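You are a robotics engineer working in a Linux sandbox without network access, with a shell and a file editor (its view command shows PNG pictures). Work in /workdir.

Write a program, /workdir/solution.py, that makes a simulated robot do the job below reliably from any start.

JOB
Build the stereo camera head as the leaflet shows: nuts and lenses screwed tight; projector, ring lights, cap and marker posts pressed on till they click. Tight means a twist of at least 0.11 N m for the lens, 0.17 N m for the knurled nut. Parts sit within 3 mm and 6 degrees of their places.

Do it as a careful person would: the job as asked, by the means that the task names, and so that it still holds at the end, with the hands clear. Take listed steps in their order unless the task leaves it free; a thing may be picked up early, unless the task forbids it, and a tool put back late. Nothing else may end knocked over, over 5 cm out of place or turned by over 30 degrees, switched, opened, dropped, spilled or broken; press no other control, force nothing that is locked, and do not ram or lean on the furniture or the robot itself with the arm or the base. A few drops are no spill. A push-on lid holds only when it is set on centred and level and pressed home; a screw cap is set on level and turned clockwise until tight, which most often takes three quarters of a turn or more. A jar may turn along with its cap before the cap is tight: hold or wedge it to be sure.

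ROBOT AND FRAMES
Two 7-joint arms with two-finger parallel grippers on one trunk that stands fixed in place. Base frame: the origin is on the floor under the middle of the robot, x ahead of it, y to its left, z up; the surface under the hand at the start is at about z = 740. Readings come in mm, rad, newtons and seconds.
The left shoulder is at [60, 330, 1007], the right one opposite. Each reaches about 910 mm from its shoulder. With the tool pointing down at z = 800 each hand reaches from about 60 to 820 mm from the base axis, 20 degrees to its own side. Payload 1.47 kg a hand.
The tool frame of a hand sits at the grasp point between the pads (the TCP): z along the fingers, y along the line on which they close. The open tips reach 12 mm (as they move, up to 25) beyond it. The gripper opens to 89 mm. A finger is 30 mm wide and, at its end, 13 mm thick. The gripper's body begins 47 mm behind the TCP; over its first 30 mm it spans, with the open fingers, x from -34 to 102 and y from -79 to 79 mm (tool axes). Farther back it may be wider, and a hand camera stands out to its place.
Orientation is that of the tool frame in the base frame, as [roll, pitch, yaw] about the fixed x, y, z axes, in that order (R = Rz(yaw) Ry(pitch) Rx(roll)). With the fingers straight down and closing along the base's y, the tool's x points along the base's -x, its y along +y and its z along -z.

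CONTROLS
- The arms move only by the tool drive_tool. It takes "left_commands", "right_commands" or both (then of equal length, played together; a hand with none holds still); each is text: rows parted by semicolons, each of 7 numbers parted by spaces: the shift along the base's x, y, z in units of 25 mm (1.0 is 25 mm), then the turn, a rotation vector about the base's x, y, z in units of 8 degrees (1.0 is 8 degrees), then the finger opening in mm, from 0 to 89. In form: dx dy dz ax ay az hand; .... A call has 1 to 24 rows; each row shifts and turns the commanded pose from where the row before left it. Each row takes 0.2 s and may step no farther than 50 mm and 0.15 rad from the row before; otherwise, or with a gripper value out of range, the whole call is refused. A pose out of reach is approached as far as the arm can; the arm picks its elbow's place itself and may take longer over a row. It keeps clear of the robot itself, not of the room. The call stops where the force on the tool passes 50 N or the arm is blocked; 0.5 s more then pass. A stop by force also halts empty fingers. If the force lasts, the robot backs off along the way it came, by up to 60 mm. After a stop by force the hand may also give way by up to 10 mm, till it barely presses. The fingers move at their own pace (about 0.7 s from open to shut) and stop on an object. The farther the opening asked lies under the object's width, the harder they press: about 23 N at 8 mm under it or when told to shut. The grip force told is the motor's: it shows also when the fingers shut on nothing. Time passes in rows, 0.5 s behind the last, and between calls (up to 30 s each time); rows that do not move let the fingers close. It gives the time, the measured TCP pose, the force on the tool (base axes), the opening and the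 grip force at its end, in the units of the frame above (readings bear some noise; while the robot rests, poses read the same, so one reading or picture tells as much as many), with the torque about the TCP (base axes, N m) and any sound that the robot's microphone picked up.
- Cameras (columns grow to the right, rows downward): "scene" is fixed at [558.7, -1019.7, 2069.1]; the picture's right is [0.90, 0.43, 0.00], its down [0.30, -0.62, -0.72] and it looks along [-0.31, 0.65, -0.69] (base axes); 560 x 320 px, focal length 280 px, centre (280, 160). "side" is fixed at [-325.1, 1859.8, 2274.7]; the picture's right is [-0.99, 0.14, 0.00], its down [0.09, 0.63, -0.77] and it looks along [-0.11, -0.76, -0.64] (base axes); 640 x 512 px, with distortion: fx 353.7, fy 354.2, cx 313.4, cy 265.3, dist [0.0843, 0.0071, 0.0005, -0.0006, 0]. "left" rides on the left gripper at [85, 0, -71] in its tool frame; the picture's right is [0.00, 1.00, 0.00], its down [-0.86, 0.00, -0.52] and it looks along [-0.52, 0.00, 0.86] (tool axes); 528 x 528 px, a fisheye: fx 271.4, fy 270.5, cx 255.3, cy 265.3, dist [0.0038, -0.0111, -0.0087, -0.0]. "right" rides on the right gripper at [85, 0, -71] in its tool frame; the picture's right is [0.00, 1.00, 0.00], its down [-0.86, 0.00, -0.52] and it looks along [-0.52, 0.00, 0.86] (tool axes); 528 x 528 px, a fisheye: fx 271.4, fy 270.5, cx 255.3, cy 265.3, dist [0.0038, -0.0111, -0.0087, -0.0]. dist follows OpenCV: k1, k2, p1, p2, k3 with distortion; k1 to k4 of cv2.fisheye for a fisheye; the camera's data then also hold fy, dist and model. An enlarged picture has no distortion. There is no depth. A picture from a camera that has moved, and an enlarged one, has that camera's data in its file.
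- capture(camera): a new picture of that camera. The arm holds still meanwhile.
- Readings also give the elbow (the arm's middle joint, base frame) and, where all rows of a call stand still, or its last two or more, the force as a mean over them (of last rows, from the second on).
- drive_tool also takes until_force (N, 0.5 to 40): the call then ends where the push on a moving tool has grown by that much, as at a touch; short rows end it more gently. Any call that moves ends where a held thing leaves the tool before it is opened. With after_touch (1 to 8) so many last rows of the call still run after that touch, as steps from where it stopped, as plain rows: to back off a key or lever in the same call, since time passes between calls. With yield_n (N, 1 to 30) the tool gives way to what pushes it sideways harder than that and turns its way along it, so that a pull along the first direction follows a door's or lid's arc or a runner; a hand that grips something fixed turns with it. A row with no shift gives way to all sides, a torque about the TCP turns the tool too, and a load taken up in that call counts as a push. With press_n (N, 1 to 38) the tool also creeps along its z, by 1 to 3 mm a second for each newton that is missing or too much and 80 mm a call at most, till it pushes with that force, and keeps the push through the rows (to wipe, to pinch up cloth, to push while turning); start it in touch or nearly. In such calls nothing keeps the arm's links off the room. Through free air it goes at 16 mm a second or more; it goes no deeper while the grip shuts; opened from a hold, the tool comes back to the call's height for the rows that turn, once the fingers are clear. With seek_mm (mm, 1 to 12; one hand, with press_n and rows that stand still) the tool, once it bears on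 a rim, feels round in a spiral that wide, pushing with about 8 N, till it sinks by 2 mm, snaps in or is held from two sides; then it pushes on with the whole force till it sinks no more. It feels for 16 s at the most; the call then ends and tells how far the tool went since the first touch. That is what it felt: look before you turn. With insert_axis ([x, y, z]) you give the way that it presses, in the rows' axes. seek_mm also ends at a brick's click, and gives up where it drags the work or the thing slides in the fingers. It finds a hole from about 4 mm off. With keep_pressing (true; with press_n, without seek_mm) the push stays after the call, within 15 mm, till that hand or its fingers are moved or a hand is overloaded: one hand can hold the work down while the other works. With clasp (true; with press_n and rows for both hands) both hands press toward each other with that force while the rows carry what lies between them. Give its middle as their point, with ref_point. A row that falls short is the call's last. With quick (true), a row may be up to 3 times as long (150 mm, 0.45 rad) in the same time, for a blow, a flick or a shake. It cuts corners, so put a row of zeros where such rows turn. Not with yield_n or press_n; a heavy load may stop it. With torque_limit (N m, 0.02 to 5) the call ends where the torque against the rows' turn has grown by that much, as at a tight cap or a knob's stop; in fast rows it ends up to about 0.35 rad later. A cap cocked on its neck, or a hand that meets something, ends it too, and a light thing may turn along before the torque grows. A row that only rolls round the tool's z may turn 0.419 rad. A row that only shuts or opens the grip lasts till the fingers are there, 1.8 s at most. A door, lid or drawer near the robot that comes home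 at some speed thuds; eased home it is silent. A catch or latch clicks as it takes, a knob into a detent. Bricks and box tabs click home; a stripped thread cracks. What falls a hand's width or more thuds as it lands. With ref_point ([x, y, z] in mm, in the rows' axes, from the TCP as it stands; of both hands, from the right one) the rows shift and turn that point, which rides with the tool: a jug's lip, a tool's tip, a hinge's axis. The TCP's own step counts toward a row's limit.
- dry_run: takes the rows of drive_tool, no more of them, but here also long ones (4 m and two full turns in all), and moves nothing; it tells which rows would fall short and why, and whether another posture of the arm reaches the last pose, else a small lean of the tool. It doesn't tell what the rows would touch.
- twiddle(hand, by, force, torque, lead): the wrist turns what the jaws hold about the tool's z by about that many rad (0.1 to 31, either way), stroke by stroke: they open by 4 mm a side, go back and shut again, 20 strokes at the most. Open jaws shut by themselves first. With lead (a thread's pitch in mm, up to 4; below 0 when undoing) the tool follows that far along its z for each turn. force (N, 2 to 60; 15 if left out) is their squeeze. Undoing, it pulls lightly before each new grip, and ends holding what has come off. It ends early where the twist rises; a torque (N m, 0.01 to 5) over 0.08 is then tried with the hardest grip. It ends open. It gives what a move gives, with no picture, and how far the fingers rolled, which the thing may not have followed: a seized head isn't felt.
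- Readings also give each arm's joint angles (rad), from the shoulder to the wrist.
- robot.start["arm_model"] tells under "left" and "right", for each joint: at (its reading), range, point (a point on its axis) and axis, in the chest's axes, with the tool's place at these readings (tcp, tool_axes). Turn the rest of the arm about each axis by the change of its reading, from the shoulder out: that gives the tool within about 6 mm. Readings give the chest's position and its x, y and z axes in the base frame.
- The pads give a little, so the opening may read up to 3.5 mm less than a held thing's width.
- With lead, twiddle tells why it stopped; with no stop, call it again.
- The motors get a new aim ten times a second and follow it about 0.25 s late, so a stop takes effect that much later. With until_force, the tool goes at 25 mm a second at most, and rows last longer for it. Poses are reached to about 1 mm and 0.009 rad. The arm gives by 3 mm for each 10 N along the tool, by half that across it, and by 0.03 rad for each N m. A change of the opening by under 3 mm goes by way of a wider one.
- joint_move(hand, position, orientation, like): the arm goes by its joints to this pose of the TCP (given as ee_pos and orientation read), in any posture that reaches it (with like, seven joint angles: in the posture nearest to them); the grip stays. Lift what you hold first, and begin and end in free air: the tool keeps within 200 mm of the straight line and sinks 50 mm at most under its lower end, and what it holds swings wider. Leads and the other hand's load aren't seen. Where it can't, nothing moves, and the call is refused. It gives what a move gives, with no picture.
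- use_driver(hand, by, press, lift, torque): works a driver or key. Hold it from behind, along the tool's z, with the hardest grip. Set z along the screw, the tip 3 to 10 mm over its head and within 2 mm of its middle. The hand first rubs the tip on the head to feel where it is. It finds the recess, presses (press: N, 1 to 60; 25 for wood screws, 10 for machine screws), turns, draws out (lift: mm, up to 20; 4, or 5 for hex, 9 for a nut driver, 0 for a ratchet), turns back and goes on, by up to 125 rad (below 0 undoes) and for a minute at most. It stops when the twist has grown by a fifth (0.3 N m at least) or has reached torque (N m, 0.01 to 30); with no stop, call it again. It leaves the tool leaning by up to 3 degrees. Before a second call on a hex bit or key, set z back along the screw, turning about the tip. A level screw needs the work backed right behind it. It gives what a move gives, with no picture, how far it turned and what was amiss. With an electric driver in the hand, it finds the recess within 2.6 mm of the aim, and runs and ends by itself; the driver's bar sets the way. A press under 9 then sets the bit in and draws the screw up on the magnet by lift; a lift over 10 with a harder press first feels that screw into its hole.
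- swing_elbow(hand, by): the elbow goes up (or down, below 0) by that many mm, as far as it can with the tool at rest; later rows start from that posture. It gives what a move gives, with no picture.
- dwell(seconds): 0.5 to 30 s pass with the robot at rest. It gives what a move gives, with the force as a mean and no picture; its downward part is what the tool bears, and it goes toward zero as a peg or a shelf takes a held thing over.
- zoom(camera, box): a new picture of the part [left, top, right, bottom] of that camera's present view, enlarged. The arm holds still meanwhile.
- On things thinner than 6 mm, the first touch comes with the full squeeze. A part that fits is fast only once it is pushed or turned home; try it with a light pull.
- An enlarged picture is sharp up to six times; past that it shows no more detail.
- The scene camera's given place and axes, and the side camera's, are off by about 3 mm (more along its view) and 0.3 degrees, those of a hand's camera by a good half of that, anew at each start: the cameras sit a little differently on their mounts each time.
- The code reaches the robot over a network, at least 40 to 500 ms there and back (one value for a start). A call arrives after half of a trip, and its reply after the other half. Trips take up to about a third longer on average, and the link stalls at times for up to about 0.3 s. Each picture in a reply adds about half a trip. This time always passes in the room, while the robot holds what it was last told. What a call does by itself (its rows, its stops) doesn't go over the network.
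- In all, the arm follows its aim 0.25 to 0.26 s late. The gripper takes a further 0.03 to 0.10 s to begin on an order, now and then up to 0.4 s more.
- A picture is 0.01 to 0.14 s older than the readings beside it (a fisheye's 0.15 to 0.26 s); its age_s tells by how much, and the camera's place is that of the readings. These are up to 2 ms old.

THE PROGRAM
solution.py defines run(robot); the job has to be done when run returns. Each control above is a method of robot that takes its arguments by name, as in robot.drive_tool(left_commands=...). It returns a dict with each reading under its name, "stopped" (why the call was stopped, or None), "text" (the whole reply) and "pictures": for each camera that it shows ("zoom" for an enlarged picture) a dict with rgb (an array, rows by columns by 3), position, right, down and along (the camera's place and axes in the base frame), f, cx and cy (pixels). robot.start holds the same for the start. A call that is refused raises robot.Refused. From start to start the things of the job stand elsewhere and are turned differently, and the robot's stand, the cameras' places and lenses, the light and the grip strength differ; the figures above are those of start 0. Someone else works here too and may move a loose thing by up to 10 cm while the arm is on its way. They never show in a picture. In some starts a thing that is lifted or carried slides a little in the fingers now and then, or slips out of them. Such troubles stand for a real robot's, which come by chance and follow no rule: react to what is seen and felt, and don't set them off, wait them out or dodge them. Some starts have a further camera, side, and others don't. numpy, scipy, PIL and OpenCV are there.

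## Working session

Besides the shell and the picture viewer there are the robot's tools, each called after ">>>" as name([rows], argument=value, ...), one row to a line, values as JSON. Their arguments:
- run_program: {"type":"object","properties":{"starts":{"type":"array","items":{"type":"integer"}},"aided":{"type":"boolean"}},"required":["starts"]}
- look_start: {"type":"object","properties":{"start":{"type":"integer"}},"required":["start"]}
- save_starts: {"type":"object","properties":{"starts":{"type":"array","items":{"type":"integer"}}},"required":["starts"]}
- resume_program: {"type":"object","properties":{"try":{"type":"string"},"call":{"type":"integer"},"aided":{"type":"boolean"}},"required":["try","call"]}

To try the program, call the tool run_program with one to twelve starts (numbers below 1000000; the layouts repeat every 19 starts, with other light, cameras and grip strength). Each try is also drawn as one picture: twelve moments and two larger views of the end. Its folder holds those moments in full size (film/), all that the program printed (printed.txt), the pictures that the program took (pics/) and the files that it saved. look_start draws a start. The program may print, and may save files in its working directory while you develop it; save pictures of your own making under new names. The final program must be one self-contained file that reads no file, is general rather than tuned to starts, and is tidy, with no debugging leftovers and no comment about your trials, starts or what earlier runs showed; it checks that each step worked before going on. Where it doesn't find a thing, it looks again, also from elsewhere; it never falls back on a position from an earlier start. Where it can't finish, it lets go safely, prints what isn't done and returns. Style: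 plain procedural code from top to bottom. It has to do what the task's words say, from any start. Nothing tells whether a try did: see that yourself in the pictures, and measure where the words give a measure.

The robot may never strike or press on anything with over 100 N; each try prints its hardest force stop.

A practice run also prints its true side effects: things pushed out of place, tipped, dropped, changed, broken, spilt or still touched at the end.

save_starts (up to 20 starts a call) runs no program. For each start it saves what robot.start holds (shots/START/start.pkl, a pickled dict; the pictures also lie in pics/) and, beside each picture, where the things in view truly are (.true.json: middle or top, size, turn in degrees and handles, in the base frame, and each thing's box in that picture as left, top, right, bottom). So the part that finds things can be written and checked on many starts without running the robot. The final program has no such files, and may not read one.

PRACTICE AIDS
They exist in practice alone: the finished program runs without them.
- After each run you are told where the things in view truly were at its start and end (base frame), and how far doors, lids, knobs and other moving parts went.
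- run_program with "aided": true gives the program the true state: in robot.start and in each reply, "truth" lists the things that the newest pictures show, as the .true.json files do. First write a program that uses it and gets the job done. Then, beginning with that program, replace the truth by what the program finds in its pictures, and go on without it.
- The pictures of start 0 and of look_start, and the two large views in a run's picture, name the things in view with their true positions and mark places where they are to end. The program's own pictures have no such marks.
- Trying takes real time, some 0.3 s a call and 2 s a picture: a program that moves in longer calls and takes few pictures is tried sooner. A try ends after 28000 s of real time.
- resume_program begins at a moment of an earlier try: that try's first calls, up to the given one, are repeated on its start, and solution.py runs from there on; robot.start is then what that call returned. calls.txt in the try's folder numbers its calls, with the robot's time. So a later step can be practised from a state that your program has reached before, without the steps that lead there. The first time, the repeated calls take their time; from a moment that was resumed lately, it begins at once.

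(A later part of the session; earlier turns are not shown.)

```bash
cd /workdir; sed -n 1,520p src/b_head.py
```

```text
# ------------------------------------------------------------------ free room

def assembly():
    """The body with all that has been built onto it."""
    return shape(BODY, *(moved(KINDS[name].shape, *spot, KINDS[name].seat) for name, spot in state.built))


def plate_is_on():
    return any(name == "face plate" for name, _ in state.built)


def seat_of(name, spot):
    return state.body @ pose((*spot, KINDS[name].seat))


def middle_of(spec, place):
    return apply(place, (0, 0, spec.size[2] / 2))


def solid_corners(form):
    """For each solid of a shape, points that span it."""
    cos, sin = round_trip(16)
    for box in form["boxes"]:
        yield list(product(*box.reshape(2, 3).T))
    rods = [*form["rods"], *((x, y, radius, z - radius, z + radius) for x, y, z, radius in form["balls"])]
    for x, y, radius, z0, z1 in rods:
        yield np.vstack([np.c_[x + radius * cos, y + radius * sin, z + 0 * cos] for z in (z0, z1)])


def map_cells(points):
    cells = np.rint((np.asarray(points)[..., :2] - MAP_CORNER) / MAP_CELL).astype(np.int32)
    return np.clip(cells, 0, np.array(MAP_SIZE) - 1)


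def height_map(but=None, margin=0.0):
    """The height of all known things but one, each widened by the margin."""
    pieces = [(KINDS[thing.name].shape, thing.pose) for thing in state.things if thing is not but]
    pieces += [(assembly(), state.body), *state.fixtures]
    solids = [apply(place, corners) for form, place in pieces for corners in solid_corners(form)]
    heights = np.full(MAP_SIZE, state.table, np.float32)
    for corners in sorted(solids, key=lambda points: points[:, 2].max()):
        cv2.fillConvexPoly(heights, cv2.convexHull(map_cells(corners)[:, ::-1].astype(np.int32)),
                           corners[:, 2].max() + 1.5)
    width = 2 * round(margin / MAP_CELL) + 1
    return cv2.dilate(heights, cv2.getStructuringElement(cv2.MORPH_ELLIPSE, (width, width)))


def height_at(heights, points):
    cells = map_cells(points)
    return heights[cells[..., 0], cells[..., 1]]


def room_under(points, place, heights):
    """How far these points of a frame could sink from this place before they met something."""
    world = apply(place, points)
    return (world[:, 2] - height_at(heights, world)).min()


def box_points(box, spacing):
    lines = [np.linspace(low, high, int((high - low) / spacing) + 2) for low, high in zip(box[:3], box[3:])]
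    return np.array(list(product(*lines)))


@lru_cache(maxsize=None)
def hand_points(*gaps):
    """Points that fill the hand, with its fingers at each of these openings."""
    fingers = [box_points(box, 7) for gap in gaps for box in hand_boxes(gap)[:4]]
    return np.vstack(fingers + [box_points(box, 11) for box in hand_boxes(gaps[0])[4:]])


def part_points(name):
    x, y, height = KINDS[name].size
    return box_points((-x, -y, 0, x, y, height), 9)


def shoulder_of(hand):
    return np.add(state.reading["chest position"], (60, 330 * SIDE[hand], 0))


def spare_reach(hand, tool):
    """How much farther the arm could stretch with its tool in this pose."""
    x, y, z = apply(np.linalg.inv(tool), shoulder_of(hand))
    return 645 - np.hypot(z + 247, np.hypot(x, y) - 76)


def within_reach(hand, tool, spare):
    """The pose, drawn toward the shoulder till the arm has that much reach to spare."""
    inward = (shoulder_of(hand) - tool[:3, 3]) * (1, 1, 0)
    while spare_reach(hand, tool) < spare and np.linalg.norm(inward) > 300:
        tool, inward = shifted(tool, 0.01 * inward), 0.99 * inward
    return tool


def yaw_of(tool):
    return np.degrees(np.arctan2(-tool[0, 1], tool[1, 1]))


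def bearing(hand, tool):
    x, y, _ = apply(tool, (0, 0, -247)) - shoulder_of(hand)
    return np.degrees(np.arctan2(y, x))


def wrist_turn(hand, tool):
    """The turn of the wrist joint for this pose; its range runs from 10 to 370."""
    return (SIDE[hand] * (yaw_of(tool) - bearing(hand, tool)) - 10) % 360 + 10


# ------------------------------------------------------------------ moving and looking

def call(control, **arguments):
    reply = getattr(state.robot, control)(**arguments)
    state.reading.update(reply)
    state.clicked |= "snap" in str(reply.get("heard"))
    return reply


def tool_pose(hand):
    attitude = Rotation.from_euler("xyz", state.reading[hand + "_orientation"]).as_matrix()
    return pose(state.reading[hand + "_ee_pos"], attitude)


def gap_of(hand):
    return state.reading[hand + "_finger_gap"]


def joints_of(hand):
    return state.reading[hand + "_joint angles"]


def row(shift, spin, opening):
    return " ".join(f"{value:.4f}" for value in (*np.divide(shift, 25), *np.degrees(spin) / 8, min(opening, 89)))


def play(hand, rows, goal, **options):
    """Plays rows that lead to the goal, and notes where the hand is aimed afterwards: each landing
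    is a little off by chance, so the aim is taken from several. Gives why it stopped, if it did."""
    arm = state.hands[hand]
    for first in range(0, len(rows), 24):
        reply = call("drive_tool", **{hand + "_commands": ";".join(rows[first:first + 24])}, **options)
        if reply["stopped"]:
            break
    arm.landings = 1 if reply["stopped"] or "press_n" in options else arm.landings + 1
    trust = 0.0 if "out of reach" in reply["text"] and arm.landings > 1 else max(1 / arm.landings, 0.25)
    arm.aim = twisted(goal, trust * twist_to(goal, tool_pose(hand)))
    if arm.load and (gap_of(hand) < arm.opening + 2 or "left the tool" in str(reply["stopped"])):
        thing = arm.load.thing
        thing.pose, arm.load = held_pose(hand), None
        call("dwell", seconds=2)
        raise Trouble(f"the {thing.name} slipped out of the fingers")
    return reply["stopped"]


def drive(hand, *path, opening=None, stride=45.0, pause=0, **options):
    """Drives a hand through poses in straight lines. Gives why it stopped, if it did."""
    arm = state.hands[hand]
    arm.opening = arm.opening if opening is None else opening
    rows, last = [], arm.aim
    for goal in path:
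        shift, spin = goal[:3, 3] - last[:3, 3], turn_between(last, goal)
        count = int(max(np.linalg.norm(shift) / stride, np.linalg.norm(spin) / 0.14)) + 1
        rows += [row(shift / count, spin / count, arm.opening)] * count
        last = goal
    rows += [row((0, 0, 0), (0, 0, 0), arm.opening)] * pause
    return play(hand, rows, last, **options)


def set_fingers(hand, opening):
    drive(hand, opening=opening, pause=1)


def route(hand, goal):
    """Poses along the straight way, turning in the direction that the wrist allows."""
    start = state.hands[hand].aim
    wound = wrist_turn(hand, start)
    wound += 360 * round((np.degrees(joints_of(hand)[6]) + 182 - wound) / 360)
    swing = SIDE[hand] * (wrist_turn(hand, goal) - wound) + bearing(hand, goal) - bearing(hand, start)
    lean = turn_between(start, pose(goal[:3, 3], turn("z", -swing) @ goal[:3, :3]))
    shift = goal[:3, 3] - start[:3, 3]
    count = int(max(np.linalg.norm(shift) / 35, (np.radians(abs(swing)) + np.linalg.norm(lean)) / 0.135)) + 1
    return [pose(start[:3, 3] + share * shift,
                 turn("z", share * swing) @ Rotation.from_rotvec(share * lean).as_matrix() @ start[:3, :3])
            for share in np.linspace(0, 1, count + 1)]


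def cross(hand, goal, opening=None):
    """Goes up, and across till it is over a pose, with the hand and its load clear of all things."""
    arm = state.hands[hand]
    path = route(hand, goal)
    spare = min(25, spare_reach(hand, path[0]), spare_reach(hand, goal)) - 1
    path = [within_reach(hand, place, spare) for place in path]
    if state.body is not None:
        points = hand_points(round(gap_of(hand)), round(opening or arm.opening))
        if arm.load:
            points = np.vstack([points, apply(arm.load.hold, part_points(arm.load.thing.name))])
        heights = height_map(arm.load and arm.load.thing, 16)
        if apart(arm.aim, goal) > 30:
            heights = np.maximum(heights, state.table + 45)
        level = max(place[2, 3] + 10 - room_under(points, place, heights) for place in path)
        path = [raised(place, max(level - place[2, 3], 0)) for place in path]
    if path[0][2, 3] > arm.aim[2, 3] + 2 and drive(hand, path[0], stride=20):
        raise Trouble("the hand was stopped on its way up")
    if drive(hand, *path[1:], opening=opening, pause=1):
        raise Trouble("the hand was stopped on its way")


def park(hand):
    """Takes a hand out of the way, and unwinds the arm if its shoulder has turned far round."""
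    arm, side = state.hands[hand], SIDE[hand]
    if arm.parked:
        return
    cross(hand, pose((380, 350 * side, state.table + 260), fingers_down(70 * side)))
    arm.parked, joints = True, joints_of(hand)
    if max(abs(joints[0]), abs(joints[2])) > 0.6:
        try:
            call("joint_move", hand=hand, position=state.reading[hand + "_ee_pos"],
                 orientation=state.reading[hand + "_orientation"], like=[*EASY_POSTURE, joints[6]])
        except state.robot.Refused:
            call("swing_elbow", hand=hand, by=200)
        arm.aim, arm.landings = tool_pose(hand), 1


def travel(hand, goal, opening=None, must_arrive=True):
    """Goes up, across and down to a pose."""
    arm = state.hands[hand]
    arm.parked, state.worker = False, hand
    cross(hand, goal, opening)
    if abs(joints_of(hand)[0]) > 2.2:
        park(hand)
        arm.parked = False
        cross(hand, goal, opening)
    if apart(tool_pose(hand), goal) > 8 or np.linalg.norm(turn_between(tool_pose(hand), goal)) > 0.1:
        if must_arrive:
            raise Trouble("the arm does not reach that far")
    elif arm.aim[2, 3] > goal[2, 3] + 2 and drive(hand, goal, stride=20, pause=1):
        raise Trouble("the hand was stopped on its way down")


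def make_way_for(hand):
    park("left" if hand == "right" else "right")


def nearer_hand(point):
    return "left" if point[1] > 0 else "right"


def zoom(hand, box):
    picture = call("zoom", camera=hand, box=[int(value) for value in np.clip(box, 0, 527)])["pictures"]["zoom"]
    return make_view(hand, picture, [(shape(boxes=hand_boxes(gap_of(hand))[:6]), tool_pose(hand))])


def look(hand, centre, radius):
    """An enlarged picture, from the hand's fisheye camera, of what lies round a point."""
    arm = state.hands[hand]
    x, y, z = local = apply(np.linalg.inv(tool_pose(hand) @ arm.mount), centre)
    angle = np.arctan2(np.hypot(x, y), z)
    bent = angle * (1 + np.dot(arm.lens["dist"][:4], angle ** np.array([2, 4, 6, 8])))
    offset = np.array([x, y]) / (np.hypot(x, y) + 1e-9) * bent * arm.lens["f"]
    half = np.clip(arm.lens["f"] * np.arctan(radius / np.linalg.norm(local)), 25, 190)
    while np.linalg.norm(np.abs(offset) + half) > 285:
        offset *= 0.97
    pixel = np.clip(offset + (arm.lens["cx"], arm.lens["cy"]), half, 527 - half)
    return zoom(hand, [*(pixel - half), *(pixel + half)])


def look_from(hand, centre, radius, wrist, distance, slant):
    """Looks at a point from this distance, with this turn of the wrist, on a ray that slants
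    toward the fingers."""
    attitude = fingers_down(SIDE[hand] * wrist + bearing(hand, pose(centre)))
    ray = np.array([-np.sin(np.radians(slant)), 0, np.cos(np.radians(slant))])
    goal = pose(centre - attitude @ (state.hands[hand].mount[:3, 3] + distance * ray), attitude)
    goal = within_reach(hand, goal, 30)
    goal = raised(goal, max(15 - room_under(hand_points(89), goal, height_map(margin=16)), 0))
    make_way_for(hand)
    travel(hand, goal, 89, must_arrive=False)
    return look(hand, centre, radius)


# ------------------------------------------------------------------ finding the things

def new_search(views, area, cell):
    return Record(views=views, area=area, cell=cell, maps={})


def survey(offset):
    """Pictures of the whole table from high above."""
    views = []
    for x in (315, 575):
        for hand, side in SIDE.items():
            above = pose((x + offset, (205 + offset) * side, state.table + 380), fingers_down(15 * side))
            travel(hand, above, 89, must_arrive=False)
        views += [zoom(hand, (left, 110, left + 203, 300)) for hand in SIDE for left in (75, 232)]
    return new_search(views, WORK_AREA, FINE)


def sightings(spec, search, count, height=0):
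    """Where the pictures of a search show a thing of this kind standing, the likeliest first."""
    result = []
    for rough, guess in candidates(spec, search, pose(UP * height), count + 4):
        views = [view for view in search.views if in_picture(view, project(view, middle_of(spec, guess)))]
        if views:
            place = right_way_round(spec, fit(spec.shape, guess, views, resting_leeway(guess), 3.5), views)
            result.append((rough * likeness(spec.shape, place, views) * colour_match(spec.shape, place, views), place))
    return [place for score, place in sorted(result, key=lambda pair: -pair[0]) if score > 0.12]


def right_way_round(spec, place, views):
    """The two ends of the face plate differ only in where the holes for the studs are."""
    if spec.shape is not PLATE:
        return place
    twins = place, place @ pose((0, 0, 0), turn("z", 180))
    return max(twins, key=lambda twin: likeness(STUD_HOLES, twin, views))


def resting_leeway(place):
    """A standing thing can only be elsewhere or turned; a fallen one may also be a little off level."""
    return leeway_of(5, 5, 0, 0, 0, 5) if tilt(place) < 0.5 else leeway_of(5, 5, 1, 2, 2, 5)


def known(name):
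    return [thing for thing in state.things if thing.name == name]


def lacking(name):
    """How many parts of this kind are neither built in nor known to lie somewhere."""
    return sum(step[0] == name for step in STEPS[len(state.built):]) - len(known(name))


def forget(thing):
    state.things = [other for other in state.things if other is not thing]


def note_parts(search):
    """Adds the lacking parts that a search shows standing to the known ones."""
    for name in filter(lacking, KINDS):
        spec, on_rack = KINDS[name], name == "marker post"
        for place in sightings(spec, search, lacking(name), 8 * on_rack):
            if lacking(name) and height_at(height_map(), place[:3, 3]) < place[2, 3] + (13 if on_rack else 4):
                state.things.append(Record(name=name, pose=place, fast=False))
                if on_rack and not state.built:
                    state.fixtures.append((RACK, pose(place[:3, 3], state.body[:3, :3])))


def note_fixtures(search):
    """Takes the poses of the body and of the leaflet from a search, if they show there."""
    form = assembly()
    for place in sightings(kind(form, (29, 135, 54), 360), search, 0)[:1]:
        if state.body is not None and place[:3, 0] @ state.body[:3, 0] < 0:
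            place = fit(form, place @ pose((0, 0, 0), turn("z", 180)), search.views, resting_leeway(place), 3.5)
        state.body = place
    if state.body is not None and not state.fixtures:
        behind = new_search(search.views, (round(state.body[0, 3]) + 100, 960, *WORK_AREA[2:]), COARSE)
        state.fixtures += [(LEAFLET, place) for place in sightings(kind(LEAFLET, (29, 210, 0), 360), behind, 0)[:1]]


def calibrate():
    """Looks at the body from all sides with both hands to learn how their cameras sit."""
    views = [look_from(hand, state.body[:3, 3] + (0, 20 * side, 22), 150, wrist, 220, 10)
             for hand, side in SIDE.items() for wrist in (70, 185, 300)]
    state.body = laid_flat(fit_cameras(views, state.body))


def laid_flat(place):
    return pose((*place[:2, 3], state.table), turn("z", heading(place)))


def lowest_point(form, place):
    return apply(place, np.vstack(list(solid_corners(form))))[:, 2].min()


def attitudes(spec):
    """The ways in which a part may be tilted after a fall."""
    if is_long(spec):
        return [turn("x", along) @ turn("y", across) for along in (0, -8, 8, -16, 16) for across in range(-80, 81, 20)]
    if spec.shape is POST:
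        return [turn("y", angle) for angle in (0, *range(46, 131, 14))]
    return [turn("y", angle) @ turn("z", spin) for angle in range(0, 181, 30)
            for spin in range(0, spec.symmetry if angle % 180 and spec.symmetry else 1, 30)]


def hunt(name, search, feet):
    """Poses in which a search shows a fallen part with its lowest point about so high over the
    table, each after its score, the likeliest first. A part that is not level needs a prop."""
    spec, guesses = KINDS[name], []
    grid = grid_of(search.area, search.cell)
    inner, outer = 0.6 * min(spec.size[0], spec.size[2] / 2), np.linalg.norm(np.multiply(spec.size, (1, 1, 0.5)))
    under, beside = (height_at(height_map(margin=margin), grid) - state.table for margin in (inner, outer))
    for attitude, foot in product(attitudes(spec), feet):
        rest = pose(-attitude[:, 2] * (1, 1, 0) * spec.size[2] / 2, attitude)
        rest = raised(rest, foot - lowest_point(spec.shape, rest))
        propped = beside > max(foot - 6, 1)
        if foot == 0 or propped.any():
            steady = foot == 0 and np.abs(attitude[2]).max() > 0.999
            weights = np.where(under < middle_of(spec, rest)[2] - inner, 1, 0.5) * np.where(propped | steady, 1, 0.6)
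            guesses += candidates(spec, search, rest, 3, weights * (propped | (foot == 0)))
    guesses = sorted(guesses, key=lambda pair: -pair[0])[:50]
    return sorted((settle(spec, guess, search.views) for _, guess in guesses), key=lambda pair: -pair[0])


def settle(spec, guess, views):
    """Fits a part freely, among the known things. Gives its score and its pose."""
    others = [(KINDS[thing.name].shape, thing.pose) for thing in state.things if apart(thing.pose, guess) < 150]
    place = fit(spec.shape, guess, views, leeway_of(6, 6, 6, 15, 15, 15), 5.0, pivot=UP * spec.size[2] / 2)
    views = [screened(view, (assembly(), state.body), *others) for view in views]
    return likeness(spec.shape, place, views) * np.sqrt(colour_match(spec.shape, place, views)), place


def look_round(point, radius, distance, half):
    """A search, from three sides, of the square round a point."""
    views = [look_from(nearer_hand(point), point, radius, wrist, distance, 18) for wrist in (70, 170, 270)]
    return new_search(views, np.repeat(np.round(point[:2]), 2) + (-half, half, -half, half), COARSE)


def best_pose(name, search):
    """The likeliest pose of a fallen part in a small search, after its score."""
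    spec = KINDS[name]
    score, place = (hunt(name, search, FEET) or [(0, np.eye(4))])[0]
    for angle, axis, sign in product((20, 10), "xyz", (-1, 1)):
        middle = middle_of(spec, place)
        guess = pose(middle, turn(axis, sign * angle)) @ shifted(place, -middle)
        score, place = max((score, place), settle(spec, guess, search.views), key=lambda pair: pair[0])
    if spec.shape is RING:
        twins = place, place @ pose(UP * spec.size[2], turn("x", 180))
        upper, lower = sorted(twins, key=tilt)
        place = max((0.1, lower), *((share_of_lamps(twin, search.views), twin) for twin in twins), key=lambda pair: pair[0])[1]
    place = right_way_round(spec, place, search.views)
    if tilt(place) < 5 and place[2, 3] < state.table + 3:
        place = fit(spec.shape, laid_flat(place), search.views, resting_leeway(np.eye(4)), 2.0)
    return score, place


def share_of_lamps(place, views):
    """How much red shows where a ring light in this pose has its lamps."""
    lamps, shares = LAMPS["spots"][:, :3], [0.0]
    for view in views:
        if in_sight(view, RING, place, lamps).mean() > 0.5:
            colours = sample(view.image, project(view, apply(place, lamps))[None])[0]
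            shares.append(tones(view, colours)[TONES.index("red")].mean())
    return max(shares)


def examine(name, place):
    """Looks closely at what may be a part lying about like this. Notes it if it is one, and tells whether it is."""
    spec = KINDS[name]
    search = look_round(middle_of(spec, place), 35 + max(spec.size), 280 if is_long(spec) else 200, 20)
    score, place = best_pose(name, search)
    if score > 0.52:
        state.things.append(Record(name=name, pose=place, fast=False))
    return score > 0.52


def examine_suspects(name, search, feet):
    """Examines the three likeliest places in a search, till a part is found."""
    points = []
    for score, place in hunt(name, search, feet):
        point = middle_of(KINDS[name], place)
        if score > 0.25 and len(points) < 3 and all(np.linalg.norm(point - other) > 20 for other in points):
            points.append(point)
            if examine(name, place):
                return


def look_on_seat(name, spot):
    """Looks whether a part that has been lost sight of is on its place already, and notes it if so."""
    spec, seat = KINDS[name], seat_of(name, spot)
    view = look_from(nearer_hand(seat[:3, 3]), middle_of(spec, seat), max(90, spec.size[1]), 120, 170, 25)
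    thing = Record(name=name, pose=seat, fast=False)
    try:
        if inspect(view, thing, spot) is not None and colour_match(spec.shape, thing.pose, [view]) > 0.5:
            state.things.append(thing)
    except Trouble:
        return False
    return bool(on_seat(name, spot))


def on_seat(name, spot):
    """The known parts of this kind that stand on this place, well or badly."""
    return [thing for thing in known(name) if apart(thing.pose, seat_of(name, spot)) < 5 and tilt(thing.pose) < 8]


def matches(thing, others):
    """Whether one of the others is of the same kind and stands at the same place."""
    return any(other.name == thing.name and np.linalg.norm(twist_to(thing.pose, other.pose)[:3]) < 6
               and abs(tilt(thing.pose) - tilt(other.pose)) < 6 for other in others)


def trace(lost, seat_spot, offset):
    """Searches for a part round the place where it was last, on its seat first if that is near."""
    if seat_spot and apart(lost.pose, seat_of(lost.name, seat_spot)) < 90 and look_on_seat(lost.name, seat_spot):
        return
    point = np.array([*lost.pose[:2, 3] + offset / 2, state.table])
    examine_suspects(lost.name, look_round(point, 170, 280, 150), FEET)


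def take_stock(name, spot):
    """Finds the body and the loose parts anew, and looks again, also from elsewhere, for what is
    lacking. Tells whether a part of this kind has been found."""
    earlier = state.things
    for offset in (0, 50, -40):
        search, first_time = survey(offset), state.body is None
        note_fixtures(search)
        if state.body is None:
            continue
        if first_time:
            note_parts(search)
            calibrate()
            search.maps = {}
        if first_time or not offset:
            state.things = []
        trusted = earlier + state.things
        note_parts(search)
        for thing in [thing for thing in state.things if not first_time and not matches(thing, trusted)]:
            forget(thing)
            examine(thing.name, thing.pose)
        for lost in earlier:
            if lacking(lost.name) and not matches(lost, state.things):
                trace(lost, spot if lost.name == name else None, offset)
        if lacking(name):
            examine_suspects(name, new_search(search.views, WORK_AREA, COARSE), FEET[:1])
```

```bash
cd /workdir; sed -n 521,1060p src/b_head.py
```

```text
        if known(name) and (offset or not any(map(lacking, KINDS))):
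            return True
    return False


def measure_body(view, form):
    """The body slides easily, so it is measured again whenever it is about to be worked on."""
    place, score = best_fit(form, nudged(state.body, 8), view, leeway_of(10, 10, 0.1, 0, 0, 3), 6.0, enough=0.58)
    if score < 0.5:
        raise Trouble("the body is not where it was")
    state.body = laid_flat(place)


def measure_thing(hand, thing):
    spec = KINDS[thing.name]
    view = look(hand, middle_of(spec, thing.pose), 14 + max(spec.size[1], 0.55 * spec.size[2], 25))
    view = screened(view, (assembly(), state.body))
    place, score = best_fit(spec.shape, nudged(thing.pose, 4), view, resting_leeway(thing.pose), 4.0, enough=0.65)
    if score < 0.55:
        raise Trouble(f"the {thing.name} is not where it was")
    thing.pose = place


def inspect(view, thing, spot):
    """Measures how a part that has been let go sits on the body. Gives its height over its seat
    if it is centred and upright there, else None."""
    spec = KINDS[thing.name]
    if thing.name == "face plate":
        height = spec.seat if thing.fast else thing.pose[2, 3] - state.table
        measure_body(view, shape(assembly(), moved(PLATE, 0, 0, height)))
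    else:
        measure_body(screened(view, (spec.shape, thing.pose)), assembly())
    seat, view = seat_of(thing.name, spot), screened(view, (assembly(), state.body))
    expected = thing.pose[2, 3] - seat[2, 3]
    heights = sorted(np.arange(0, spec.rim - spec.seat + 3, 2.5), key=lambda height: abs(height - expected))
    starts = [pose(seat[:3, 3] + UP * height, thing.pose[:3, :3]) for height in heights]
    thing.pose, score = best_fit(spec.shape, starts, view, leeway_of(4, 4, 4, 3, 3, 3), 3.0)
    if score < 0.5:
        raise Trouble(f"the {thing.name} is not where it was put")
    if apart(thing.pose, seat) > (4.5 if spec.pitch else 2.7) or tilt(thing.pose) > 5:
        return None
    centred = pose((*seat[:2, 3], thing.pose[2, 3]), turn("z", heading(thing.pose)))
    thing.pose = fit(spec.shape, centred, [view], leeway_of(0.15, 0.15, 3, 0, 0, 2), 2.0)
    return thing.pose[2, 3] - seat[2, 3]


# ------------------------------------------------------------------ choosing a grip

@lru_cache(maxsize=None)
def grips(name, fallen):
    """Ways to grip a part: the tool's pose in the part's frame, the width held, and a cost.
    A fallen part may be gripped from any side."""
    spec, result = KINDS[name], []
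    height, depth = spec.hold
    offsets, leans = (0, -7, 7), (0, -7, 7, -14, 14, -22, 22, -30, 30, -38, 38, -46, 46, -54, 54, -62, 62)
    if is_long(spec):
        offsets = (0, -20, 20, -40, 40)
    elif fallen:
        offsets, leans = (0, -6, 6, -11, 11), np.arange(-180, 181, 7.5)
    for yaw, lean, offset, share in product(range(0, 360, 90 if spec.symmetry else 15), leans, offsets, (1, 0.65, 0.3)):
        width = 2 * spec.size[0 if yaw % 180 else 1]
        if width < 75:
            attitude = fingers_down(yaw, lean)
            level = spec.size[2] - height if abs(lean) > 100 and spec.shape is not POST else height
            tool = pose(UP * level + attitude @ (offset, 0, share * depth - tip_reach(width)), attitude)
            result.append(Record(pose=tool, width=width, lean=lean, offset=offset,
                                 family=(yaw % (spec.symmetry or 15), lean, offset, share),
                                 cost=14 * abs(offset) / offsets[-1] + 20 * (1 - share)))
    return result


def strain(hand, tool):
    """How awkward a pose is for an arm; infinite if it can't be counted on."""
    across, sloping = -SIDE[hand] * tool[1, 3], abs(tool[2, 1])
    if across > 190 or sloping > 0.77 or tool[2, 2] > -0.45:
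        return np.inf
    spare, wrist = spare_reach(hand, raised(tool, 30)), wrist_turn(hand, tool)
    if spare < 14 or not 45 < wrist < 335:
        return np.inf
    return (0.5 * (180 - tilt(tool)) + 50 * sloping + 0.6 * max(50 - spare, 0) + 0.03 * abs(wrist - 130)
            + 0.04 * max(across + 60, 0))


def withdrawn(tool, height):
    """The tool drawn back to a greater height, square to the line on which its fingers close."""
    way = UP - tool[2, 1] * tool[:3, 1]
    return shifted(tool, height * way / way[2])


def crowding(tool, width, maps):
    """How tight the room is for the hand in this pose, and how far it may open there."""
    for heights, (_, leeway, cost) in zip(maps, MARGINS):
        opening = round(width + 2 * leeway)
        way = [tool] if abs(tool[2, 1]) < 0.1 else [withdrawn(tool, height) for height in (0, 20, 50)]
        if all(room_under(hand_points(opening, round(width)), place, heights) > 0.6 for place in way):
            return cost, opening
    return np.inf, None


def plan_move(things, targets, straight=False):
    """Chooses one of the things, rather the first, and a hand and a grip with which it can be brought
    to one of the targets. Doubt, after troubles, lets other choices than the easiest have their turn."""
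    options, best, landings, chance = [], None, {}, np.random.default_rng(int(state.doubt))
    for number, thing in enumerate(things):
        maps = [height_map(thing, margin) for margin, _, _ in MARGINS]
        for hand, grip in product(SIDE, grips(thing.name, tilt(thing.pose) > 8)):
            if not (straight and (grip.lean or grip.offset)):
                cost = grip.cost + strain(hand, thing.pose @ grip.pose) + 30 * number + state.doubt * chance.random()
                options.append((cost, number, hand, grip, maps))
    for cost, number, hand, grip, maps in sorted(options, key=lambda option: option[0]):
        if cost >= (best.cost if best else np.inf):
            break
        thing = things[number]
        tightness, opening = crowding(thing.pose @ grip.pose, grip.width, maps)
        if opening is None:
            continue
        key = number, hand, grip.family
        if key not in landings:
            landings[key] = landing(hand, thing.name, grip, targets, maps)
        if landings[key] and cost + tightness + landings[key].cost < (best.cost if best else np.inf):
            end = landings[key]
            best = Record(cost=cost + tightness + end.cost, thing=thing, hand=hand, grip=grip, opening=opening,
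                          target=end.tool @ np.linalg.inv(grip.pose), release=end.opening)
    return best


def landing(hand, name, grip, targets, maps):
    """The best tool pose in which a part held in this grip can be set on one of the targets."""
    on_table, best = targets[0][2, 3] == state.table, None
    ends = table_ends(KINDS[name], grip, targets) if on_table else seat_ends(KINDS[name], grip, targets[0])
    for cost, tool in sorted(((cost + strain(hand, tool), tool) for cost, tool in ends), key=lambda end: end[0]):
        if cost >= (best.cost if best else np.inf):
            break
        tightness, opening = crowding(tool, grip.width, maps)
        if cost + tightness < (best.cost if best else np.inf):
            best = Record(cost=cost + tightness, tool=tool, opening=opening)
    return best


def seat_ends(spec, grip, seat):
    """The tool poses, each after its cost, in which a held part sits on a seat."""
    return [(0, seat @ pose((0, 0, 0), turn("z", yaw)) @ grip.pose) for yaw in range(0, 360, spec.symmetry or 15)]


def table_ends(spec, grip, spots):
    """The tool poses, each after its cost, in which a held part is put on one of the spots: standing,
    so little tilted that it rights itself, on its side, or upside down."""
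    if is_long(spec):
        return [(0, spot @ pose((0, 0, 0), turn("z", yaw)) @ grip.pose) for spot in spots for yaw in (0, 180)]
    ends, harmless = [], 0.5 * np.degrees(np.arctan(2 * spec.size[0] / spec.size[2]))
    ways = [(90, 0, 150), (90, 3, 190), (100, 3, 210), (180, 0, 350)]
    if spec.shape is not POST:
        ways += [(0, 0, 0), (harmless / 2, 0, 20), (harmless, 0, 45)]
    for slant, gap, cost in ways:
        attitude = fingers_down(0, grip.lean - np.copysign(slant, grip.lean))
        if attitude[2, 2] < -0.45:
            part = pose((0, 0, 0), attitude) @ np.linalg.inv(grip.pose)
            tool = pose(-np.r_[middle_of(spec, part)[:2], lowest_point(spec.shape, part) - gap], attitude)
            ends += [(cost, spot @ pose((0, 0, 0), turn("z", yaw)) @ tool) for spot in spots for yaw in range(0, 360, 45)]
    return ends


def free_spots(thing):
    """Upright poses on the table near the body where there is room for a part and a hand."""
    points = part_points(thing.name)
    spots = [laid_flat(state.body @ pose((x, y, 0))) for x in range(-140, 161, 20) for y in range(-240, 241, 20)]
    for margin in (32, 14):
        heights = height_map(thing, margin)
        free = [spot for spot in spots if room_under(points, spot, heights) > -1]
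        if free:
            return sorted(free, key=lambda spot: abs(spot[1, 3]) + 0.5 * spot[0, 3])[:40:5]
    raise Trouble(f"there is no room to put the {thing.name} down")


# ------------------------------------------------------------------ handling parts

def take(plan):
    """Goes to a part, watching that it stays in place, and grips it."""
    hand, thing, grip = plan.hand, plan.thing, plan.grip
    planned = thing.pose
    top = apply(thing.pose, part_points(thing.name))[:, 2].max()
    over = top + 5 - apply(thing.pose @ grip.pose, hand_points(plan.opening))[:, 2].min()
    make_way_for(hand)
    travel(hand, withdrawn(thing.pose @ grip.pose, over + 25), plan.opening)
    for height in (over, 3):
        measure_thing(hand, thing)
        if apart(planned, thing.pose) > 8:
            raise Trouble(f"the {thing.name} has moved")
        if drive(hand, withdrawn(thing.pose @ grip.pose, height), stride=4, until_force=5):
            raise Trouble(f"the fingers met something on their way to the {thing.name}")
    drive(hand, thing.pose @ grip.pose, stride=2, until_force=5)
    set_fingers(hand, grip.width - 10)
    if not -4.5 < gap_of(hand) - grip.width < 2.5:
        set_fingers(hand, plan.opening)
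        raise Trouble(f"the fingers did not get the {thing.name}")
    miss = apply(np.linalg.inv(tool_pose(hand)), (thing.pose @ grip.pose)[:3, 3])
    state.hands[hand].load = Record(thing=thing, hold=pose(miss * (1, 0, 1)) @ np.linalg.inv(grip.pose))


def tool_for(hand, place):
    """The tool pose that brings the held part to this place."""
    return place @ np.linalg.inv(state.hands[hand].load.hold)


def held_pose(hand):
    return tool_pose(hand) @ state.hands[hand].load.hold


def measure_load(hand, view):
    """Measures how the part sits in the fingers, where it may have slid down and tilted."""
    load = state.hands[hand].load
    spec = KINDS[load.thing.name]
    starts = [raised(held_pose(hand), -sunk) for sunk in (0, 2.5, 5, 7.5, 10)]
    for leeway in (leeway_of(0.15, 1.5, 4, 3, 4, 3), leeway_of(4, 1.5, 4, 5, 8, 3)):
        place, score = best_fit(spec.shape, starts, view, leeway, 3.0, enough=0.75,
                                axes=turn("z", yaw_of(tool_pose(hand))), pivot=UP * spec.hold[0])
        if score > 0.55:
            load.hold = np.linalg.inv(tool_pose(hand)) @ place
            return
    raise Trouble(f"the {load.thing.name} hangs askew in the fingers")


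def let_go(hand, opening):
    arm = state.hands[hand]
    if arm.load:
        arm.load.thing.pose, arm.load = held_pose(hand), None
    set_fingers(hand, opening)
    drive(hand, raised(arm.aim, 30), stride=10)


def set_down(hand, place, opening):
    """Stands the held part on the table."""
    travel(hand, raised(tool_for(hand, place), 20))
    drive(hand, raised(tool_for(hand, place), -4), stride=2, until_force=3)
    let_go(hand, opening)


def drag(thing):
    """Draws a part that can't be gripped toward free room, with shut fingertips pressed on it."""
    points, middle = apply(thing.pose, part_points(thing.name)), middle_of(KINDS[thing.name], thing.pose)
    top = points[np.linalg.norm((points - middle)[:, :2], axis=1) < 16, 2].max()
    maps = [height_map(thing, margin) for margin, _, _ in MARGINS]
    options = []
    for cos, sin in zip(*round_trip(16)):
        way = np.array([cos, sin, 0])
        clutter = np.mean([height_at(maps[0], points + step * way) for step in (15, 30, 45, 60)]) - state.table
        outside = max(abs(middle[0] + 48 * cos - state.body[0, 3]) - 160, 0)
        for hand, yaw in product(SIDE, range(0, 360, 30)):
            tool = pose((*middle[:2], top + tip_reach(0)), fingers_down(yaw))
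            cost = sum(strain(hand, place) + crowding(place, 0, maps)[0] for place in (tool, shifted(tool, 48 * way)))
            options.append((cost + 20 * clutter + 5 * outside, hand, tool, way))
    cost, hand, tool, way = min(options, key=lambda option: option[0])
    if cost == np.inf:
        raise Trouble(f"there is no way to get at the {thing.name}")
    make_way_for(hand)
    travel(hand, raised(tool, 20), 0)
    drive(hand, raised(tool, -12), stride=2, until_force=2)
    drive(hand, shifted(state.hands[hand].aim, 48 * way), stride=2.05, press_n=4)
    drive(hand, raised(state.hands[hand].aim, 40), stride=10)
    thing.pose = shifted(thing.pose, 45 * way)


def pull_plate_closer(thing):
    """Rakes the plate toward the robot with leaning fingertips if it lies too far out."""
    hand = nearer_hand(thing.pose[:3, 3])
    outward = thing.pose[:3, 0] * np.sign(thing.pose[0, 0])
    upright = pose(thing.pose[:3, 3] + UP * 50, fingers_down(0))
    heights, pull = height_map(thing, 8), 0
    while spare_reach(hand, shifted(upright, -pull * outward)) < 45 and pull < 120:
        ahead = shifted(thing.pose, -(pull + 22) * outward)
        if room_under(part_points(thing.name), ahead, heights) < -2:
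            break
        pull += 4
    if pull < 15:
        return
    attitude = fingers_down(np.degrees(np.arctan2(-outward[1], -outward[0])), 35)

    def rake(beyond):
        edge = thing.pose[:3, 3] * (1, 1, 0) + (29 + beyond) * outward + UP * (state.table + 2)
        return pose(edge - attitude @ (-15, 0, tip_reach(70)), attitude)

    make_way_for(hand)
    travel(hand, raised(rake(16), 50), 70)
    for height in (18, 0):
        measure_thing(hand, thing)
        drive(hand, raised(rake(16), height), stride=3, until_force=4)
    start = tool_pose(hand)
    drive(hand, rake(4 - pull), stride=5, until_force=12)
    thing.pose = shifted(thing.pose, -outward * max(apart(start, tool_pose(hand)) - 12, 0))
    drive(hand, shifted(state.hands[hand].aim, 5 * outward + 45 * UP), stride=10)
    measure_thing(hand, thing)


# ------------------------------------------------------------------ building

def aim_at_seat(hand, name, spot, turned):
    """Holds the part over its place and measures both in the same pictures. Gives the pose
    in which the part will be home."""
    spec = KINDS[name]
    hover = raised(tool_for(hand, seat_of(name, spot) @ turned), spec.rim - spec.seat + 20)
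    if is_long(spec):
        beyond, before = (shifted(hover, (x, 0, 0)) for x in (65, -65))
        hover = beyond if spare_reach(hand, beyond) > 20 else before
    travel(hand, hover)
    rim = apply(seat_of(name, spot), (0, 0, spec.rim - spec.seat))
    view = wide = look(hand, rim, 140 if is_long(spec) else 115)
    if not is_long(spec):
        view = look(hand, rim + UP * (6 + spec.size[2] / 2), 22 + max(spec.size[0], spec.size[2] / 2))
    measure_load(hand, view)
    in_hand = (spec.shape, held_pose(hand))
    measure_body(screened(wide, in_hand), assembly())
    seat = seat_of(name, spot)
    if spec.base:
        form, height = spec.base
        expected = state.body @ pose((*spot, height))
        view = screened(view, in_hand, (PLATE, seat_of("face plate", (0, 0))))
        place, score = best_fit(form, [expected], view, leeway_of(0.6, 0.6, 0, 0, 0, 0), 1.5)
        if score > 0.4:
            seat = shifted(seat, (place - expected)[:3, 3] * (1, 1, 0))
    return seat @ turned


def height_over(hand, home):
    return held_pose(hand)[2, 3] - home[2, 3]


def touch_down(hand, home):
    """Brings the held part just over the mouth of its place, and lowers it a little way or till
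    it meets something. Gives its height over home then."""
    arm = state.hands[hand]
    spec = KINDS[arm.load.thing.name]
    drop = spec.rim - spec.seat
    over = raised(tool_for(hand, home), drop + 3.5)
    path = [raised(arm.aim, max(over[2, 3] - arm.aim[2, 3], 0)), over]
    for _ in range(3):
        if drive(hand, *path, stride=5, until_force=6) or apart(held_pose(hand), home) < 0.8:
            break
        path = [over]
    if apart(held_pose(hand), home) > 4:
        raise Trouble("the hand does not get over the place")
    drive(hand, raised(over, -10.5), stride=1.5, until_force=3)
    return height_over(hand, home)


def enter(hand, home):
    """Sets the held part into the mouth of its place, feeling for it if it lands on the rim. A part
    with a thread sinks in so little that the rim's height is felt first, to tell the two apart."""
    spec = KINDS[state.hands[hand].load.thing.name]
    drop = spec.rim - spec.seat
    if spec.pitch:
        inside = np.clip(touch_down(hand, shifted(home, 4.5 * tool_pose(hand)[:3, 1])) - 0.55, drop - 2.5, drop + 3)
        tries = [(0, 0), (0, 0), *zip(*round_trip(6))]
        return any(touch_down(hand, shifted(home, (1.5 * x, 1.5 * y, 0))) < inside for x, y in tries)
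    if touch_down(hand, home) > drop - 4:
        drive(hand, pause=2, press_n=6, seek_mm=3, insert_axis=[0, 0, -1])
    return height_over(hand, home) < drop - 4


def push_home(hand, home, gently=False):
    """Pushes the held part straight down, harder step by step, till it is home and has clicked, if it
    is one that clicks. One that bears the hardest push there has clicked unheard. Tells whether it is home."""
    arm = state.hands[hand]
    spec = KINDS[arm.load.thing.name]
    for force in (4,) if gently else (6, 10, 14, 20, 27):
        if height_over(hand, home) < 1.5 and (state.clicked or not spec.clicks):
            return True
        if height_over(hand, home) > 9:
            drive(hand, raised(arm.aim, 6 - height_over(hand, home)), stride=3, until_force=force)
        drive(hand, raised(arm.aim, -max(height_over(hand, home), 0) - force / 3), stride=1.5, until_force=force)
    return state.clicked or not gently and abs(height_over(hand, home)) < 2


def roll(hand, clockwise, sink, opening):
    """Rows that turn the tool about the upright, in rad, and the pose in which they end."""
    aim = state.hands[hand].aim
    count = int(abs(clockwise) / 0.41) + 1
    rows = [row(np.divide(sink, count), -UP * clockwise / count, opening)] * count
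    return rows, pose(aim[:3, 3] + sink, turn("z", -np.degrees(clockwise)) @ aim[:3, :3])


def screw_tight(hand, home, opening):
    """Runs the gripped part down its thread in long strokes and tightens it. Tells whether
    the twist that was asked for came up."""
    arm = state.hands[hand]
    spec = KINDS[arm.load.thing.name]
    axis, lowest = arm.aim[:3, 3].copy(), tool_for(hand, home)[2, 3]
    load, arm.load = arm.load, None
    for _ in range(10):
        wound = SIDE[hand] * joints_of(hand)[6]
        axis[2] = max(axis[2] - spec.pitch * (wound + 2.9) / (2 * np.pi), lowest)
        rows, goal = roll(hand, wound + 2.9, axis - arm.aim[:3, 3], 0)
        if play(hand, rows, goal, torque_limit=0.55 * spec.torque):
            break
        wound = SIDE[hand] * joints_of(hand)[6]
        rows, goal = roll(hand, wound - 2.9, axis - arm.aim[:3, 3], opening)
        still = (0, 0, 0), (0, 0, 0)
        play(hand, [row(*still, opening), *rows, row(*still, 0)], goal)
        if abs(gap_of(hand) - 2 * spec.size[0]) > 4.5:
            raise Trouble(f"the {load.thing.name} left its thread")
    for _ in range(3):
        reply = call("twiddle", hand=hand, by=4, lead=spec.pitch, torque=spec.torque)
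        arm.aim, arm.opening, arm.landings = tool_pose(hand), gap_of(hand), 1
        if reply["stopped"]:
            break
    load.thing.pose = pose((*arm.aim[:2, 3], home[2, 3]))
    return "rose to the torque" in str(reply["stopped"])


def fetch(name, spot):
    """Grips a loose part so that it can be set on its place. One that has fallen over, or that can't be
    brought there in one grip, is first stood on a free spot; one that can't be gripped is dragged free."""
    spec, seat = KINDS[name], seat_of(name, spot)
    for number in range(5):
        astray = [thing for thing in known(name) if tilt(thing.pose) > 1 or thing.pose[2, 3] > state.table + 9]
        things = on_seat(name, spot) or astray[:1] or sorted(known(name), key=lambda thing: -spot[1] * thing.pose[1, 3])
        thing = things[0]
        if is_long(spec) and not astray:
            pull_plate_closer(thing)
        plan = (tilt(thing.pose) < 25 or spec.shape is POST or number > 1) and plan_move(things, [seat])
        if plan:
            take(plan)
            return plan
        plan = plan_move([thing], free_spots(thing))
        if plan:
            take(plan)
            set_down(plan.hand, plan.target, plan.release)
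        else:
            drag(thing)
        forget(thing)
        if not examine(name, thing.pose):
            state.things.append(thing)
            raise Trouble(f"the {name} is not where it was put")
    raise Trouble(f"there is no way to grip the {name}")


def put_on(name, spot):
    """Brings a part to its place and starts it there; one without a thread is pushed home at once,
    unless it has to click and the hand leans too far for that."""
    spec, plan = KINDS[name], fetch(name, spot)
    hand, turned = plan.hand, np.linalg.inv(seat_of(name, spot)) @ plan.target
    state.clicked = False
    for _ in range(4):
        home = aim_at_seat(hand, name, spot, turned)
        if enter(hand, home):
            plan.thing.fast = not spec.pitch and push_home(hand, home, spec.clicks and abs(plan.grip.lean) > 40)
            state.body = shifted(state.body, (held_pose(hand) - home)[:3, 3] * (1, 1, 0))
            let_go(hand, plan.release)
            return plan.thing
    raise Trouble(f"the {name} does not go into its place")


def fasten(thing, spot):
    """Grips a part that has been started on its place, and screws or pushes it home."""
    spec, home = KINDS[thing.name], seat_of(thing.name, spot)
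    plan = plan_move([thing], [home], straight=bool(spec.pitch))
    if not plan:
        raise Trouble(f"there is no way to grip the {thing.name}")
    take(plan)
    if spec.pitch:
        thing.fast = screw_tight(plan.hand, home, plan.grip.width + 9)
    else:
        thing.fast = push_home(plan.hand, home)
    let_go(plan.hand, plan.opening)


def back_off():
    """Puts back whatever the hands hold and lifts them clear."""
    for hand, arm in state.hands.items():
        if arm.load:
            opening = gap_of(hand) + 12
            try:
                set_down(hand, arm.load.thing.pose, opening)
            except Trouble:
                arm.load = None
                drive(hand, raised(arm.aim, -100), stride=3, until_force=3)
                let_go(hand, opening)
        elif arm.opening < gap_of(hand) - 3:
            let_go(hand, gap_of(hand) + 12)
        elif hand == state.worker:
            drive(hand, withdrawn(arm.aim, 30), stride=10)


def finish(thing, spot):
    """Looks at a part that has been started on its place, and works on it till it is seen to be home."""
    spec, turns = KINDS[thing.name], 0
    for _ in range(6):
        view = look(state.worker, middle_of(spec, seat_of(thing.name, spot)), max(90, spec.size[1]))
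        height = inspect(view, thing, spot)
        if height is not None and thing.fast and height < 2:
            return thing
        if height is None or height > spec.rim - spec.seat + 1 or turns == 2 and not thing.fast:
            thing, turns = put_on(thing.name, spot), 0
        else:
            fasten(thing, spot)
            turns += 1
    raise Trouble(f"the {thing.name} does not get home")


def install(name, spot):
    """One step of the leaflet, tried again after each trouble. Tells whether it is done."""
    for attempt in range(10):
        state.doubt = 12.0 * max(attempt - 1, 0)
        try:
            if (attempt or not known(name)) and not take_stock(name, spot):
                print(f"The {'body' if state.body is None else name} is nowhere to be seen.")
                return False
            forget(finish((on_seat(name, spot) or [put_on(name, spot)])[0], spot))
            state.built.append((name, spot))
            return True
        except Trouble as trouble:
            print(f"Trying again: {trouble}.")
            back_off()
    return False


def begin(robot):
    state.robot, state.reading = robot, dict(robot.start)
    state.body, state.built, state.things, state.fixtures = None, [], [], []
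    for hand in SIDE:
        lens = robot.start["pictures"].get(hand) or robot.capture(camera=hand)["pictures"][hand]
        state.hands[hand] = Record(aim=tool_pose(hand), landings=1, opening=89, load=None, parked=False, lens=lens,
                                   mount=np.linalg.inv(tool_pose(hand)) @ camera_pose(lens), camera_error=np.eye(4))
        park(hand)


def run(robot):
    begin(robot)
    for name, spot in STEPS:
        if not install(name, spot):
            print("Not done:", ", ".join(step[0] for step in STEPS[len(state.built):]))
            break
    else:
        print("The stereo camera head is built.")
    for hand in SIDE:
        park(hand)
```

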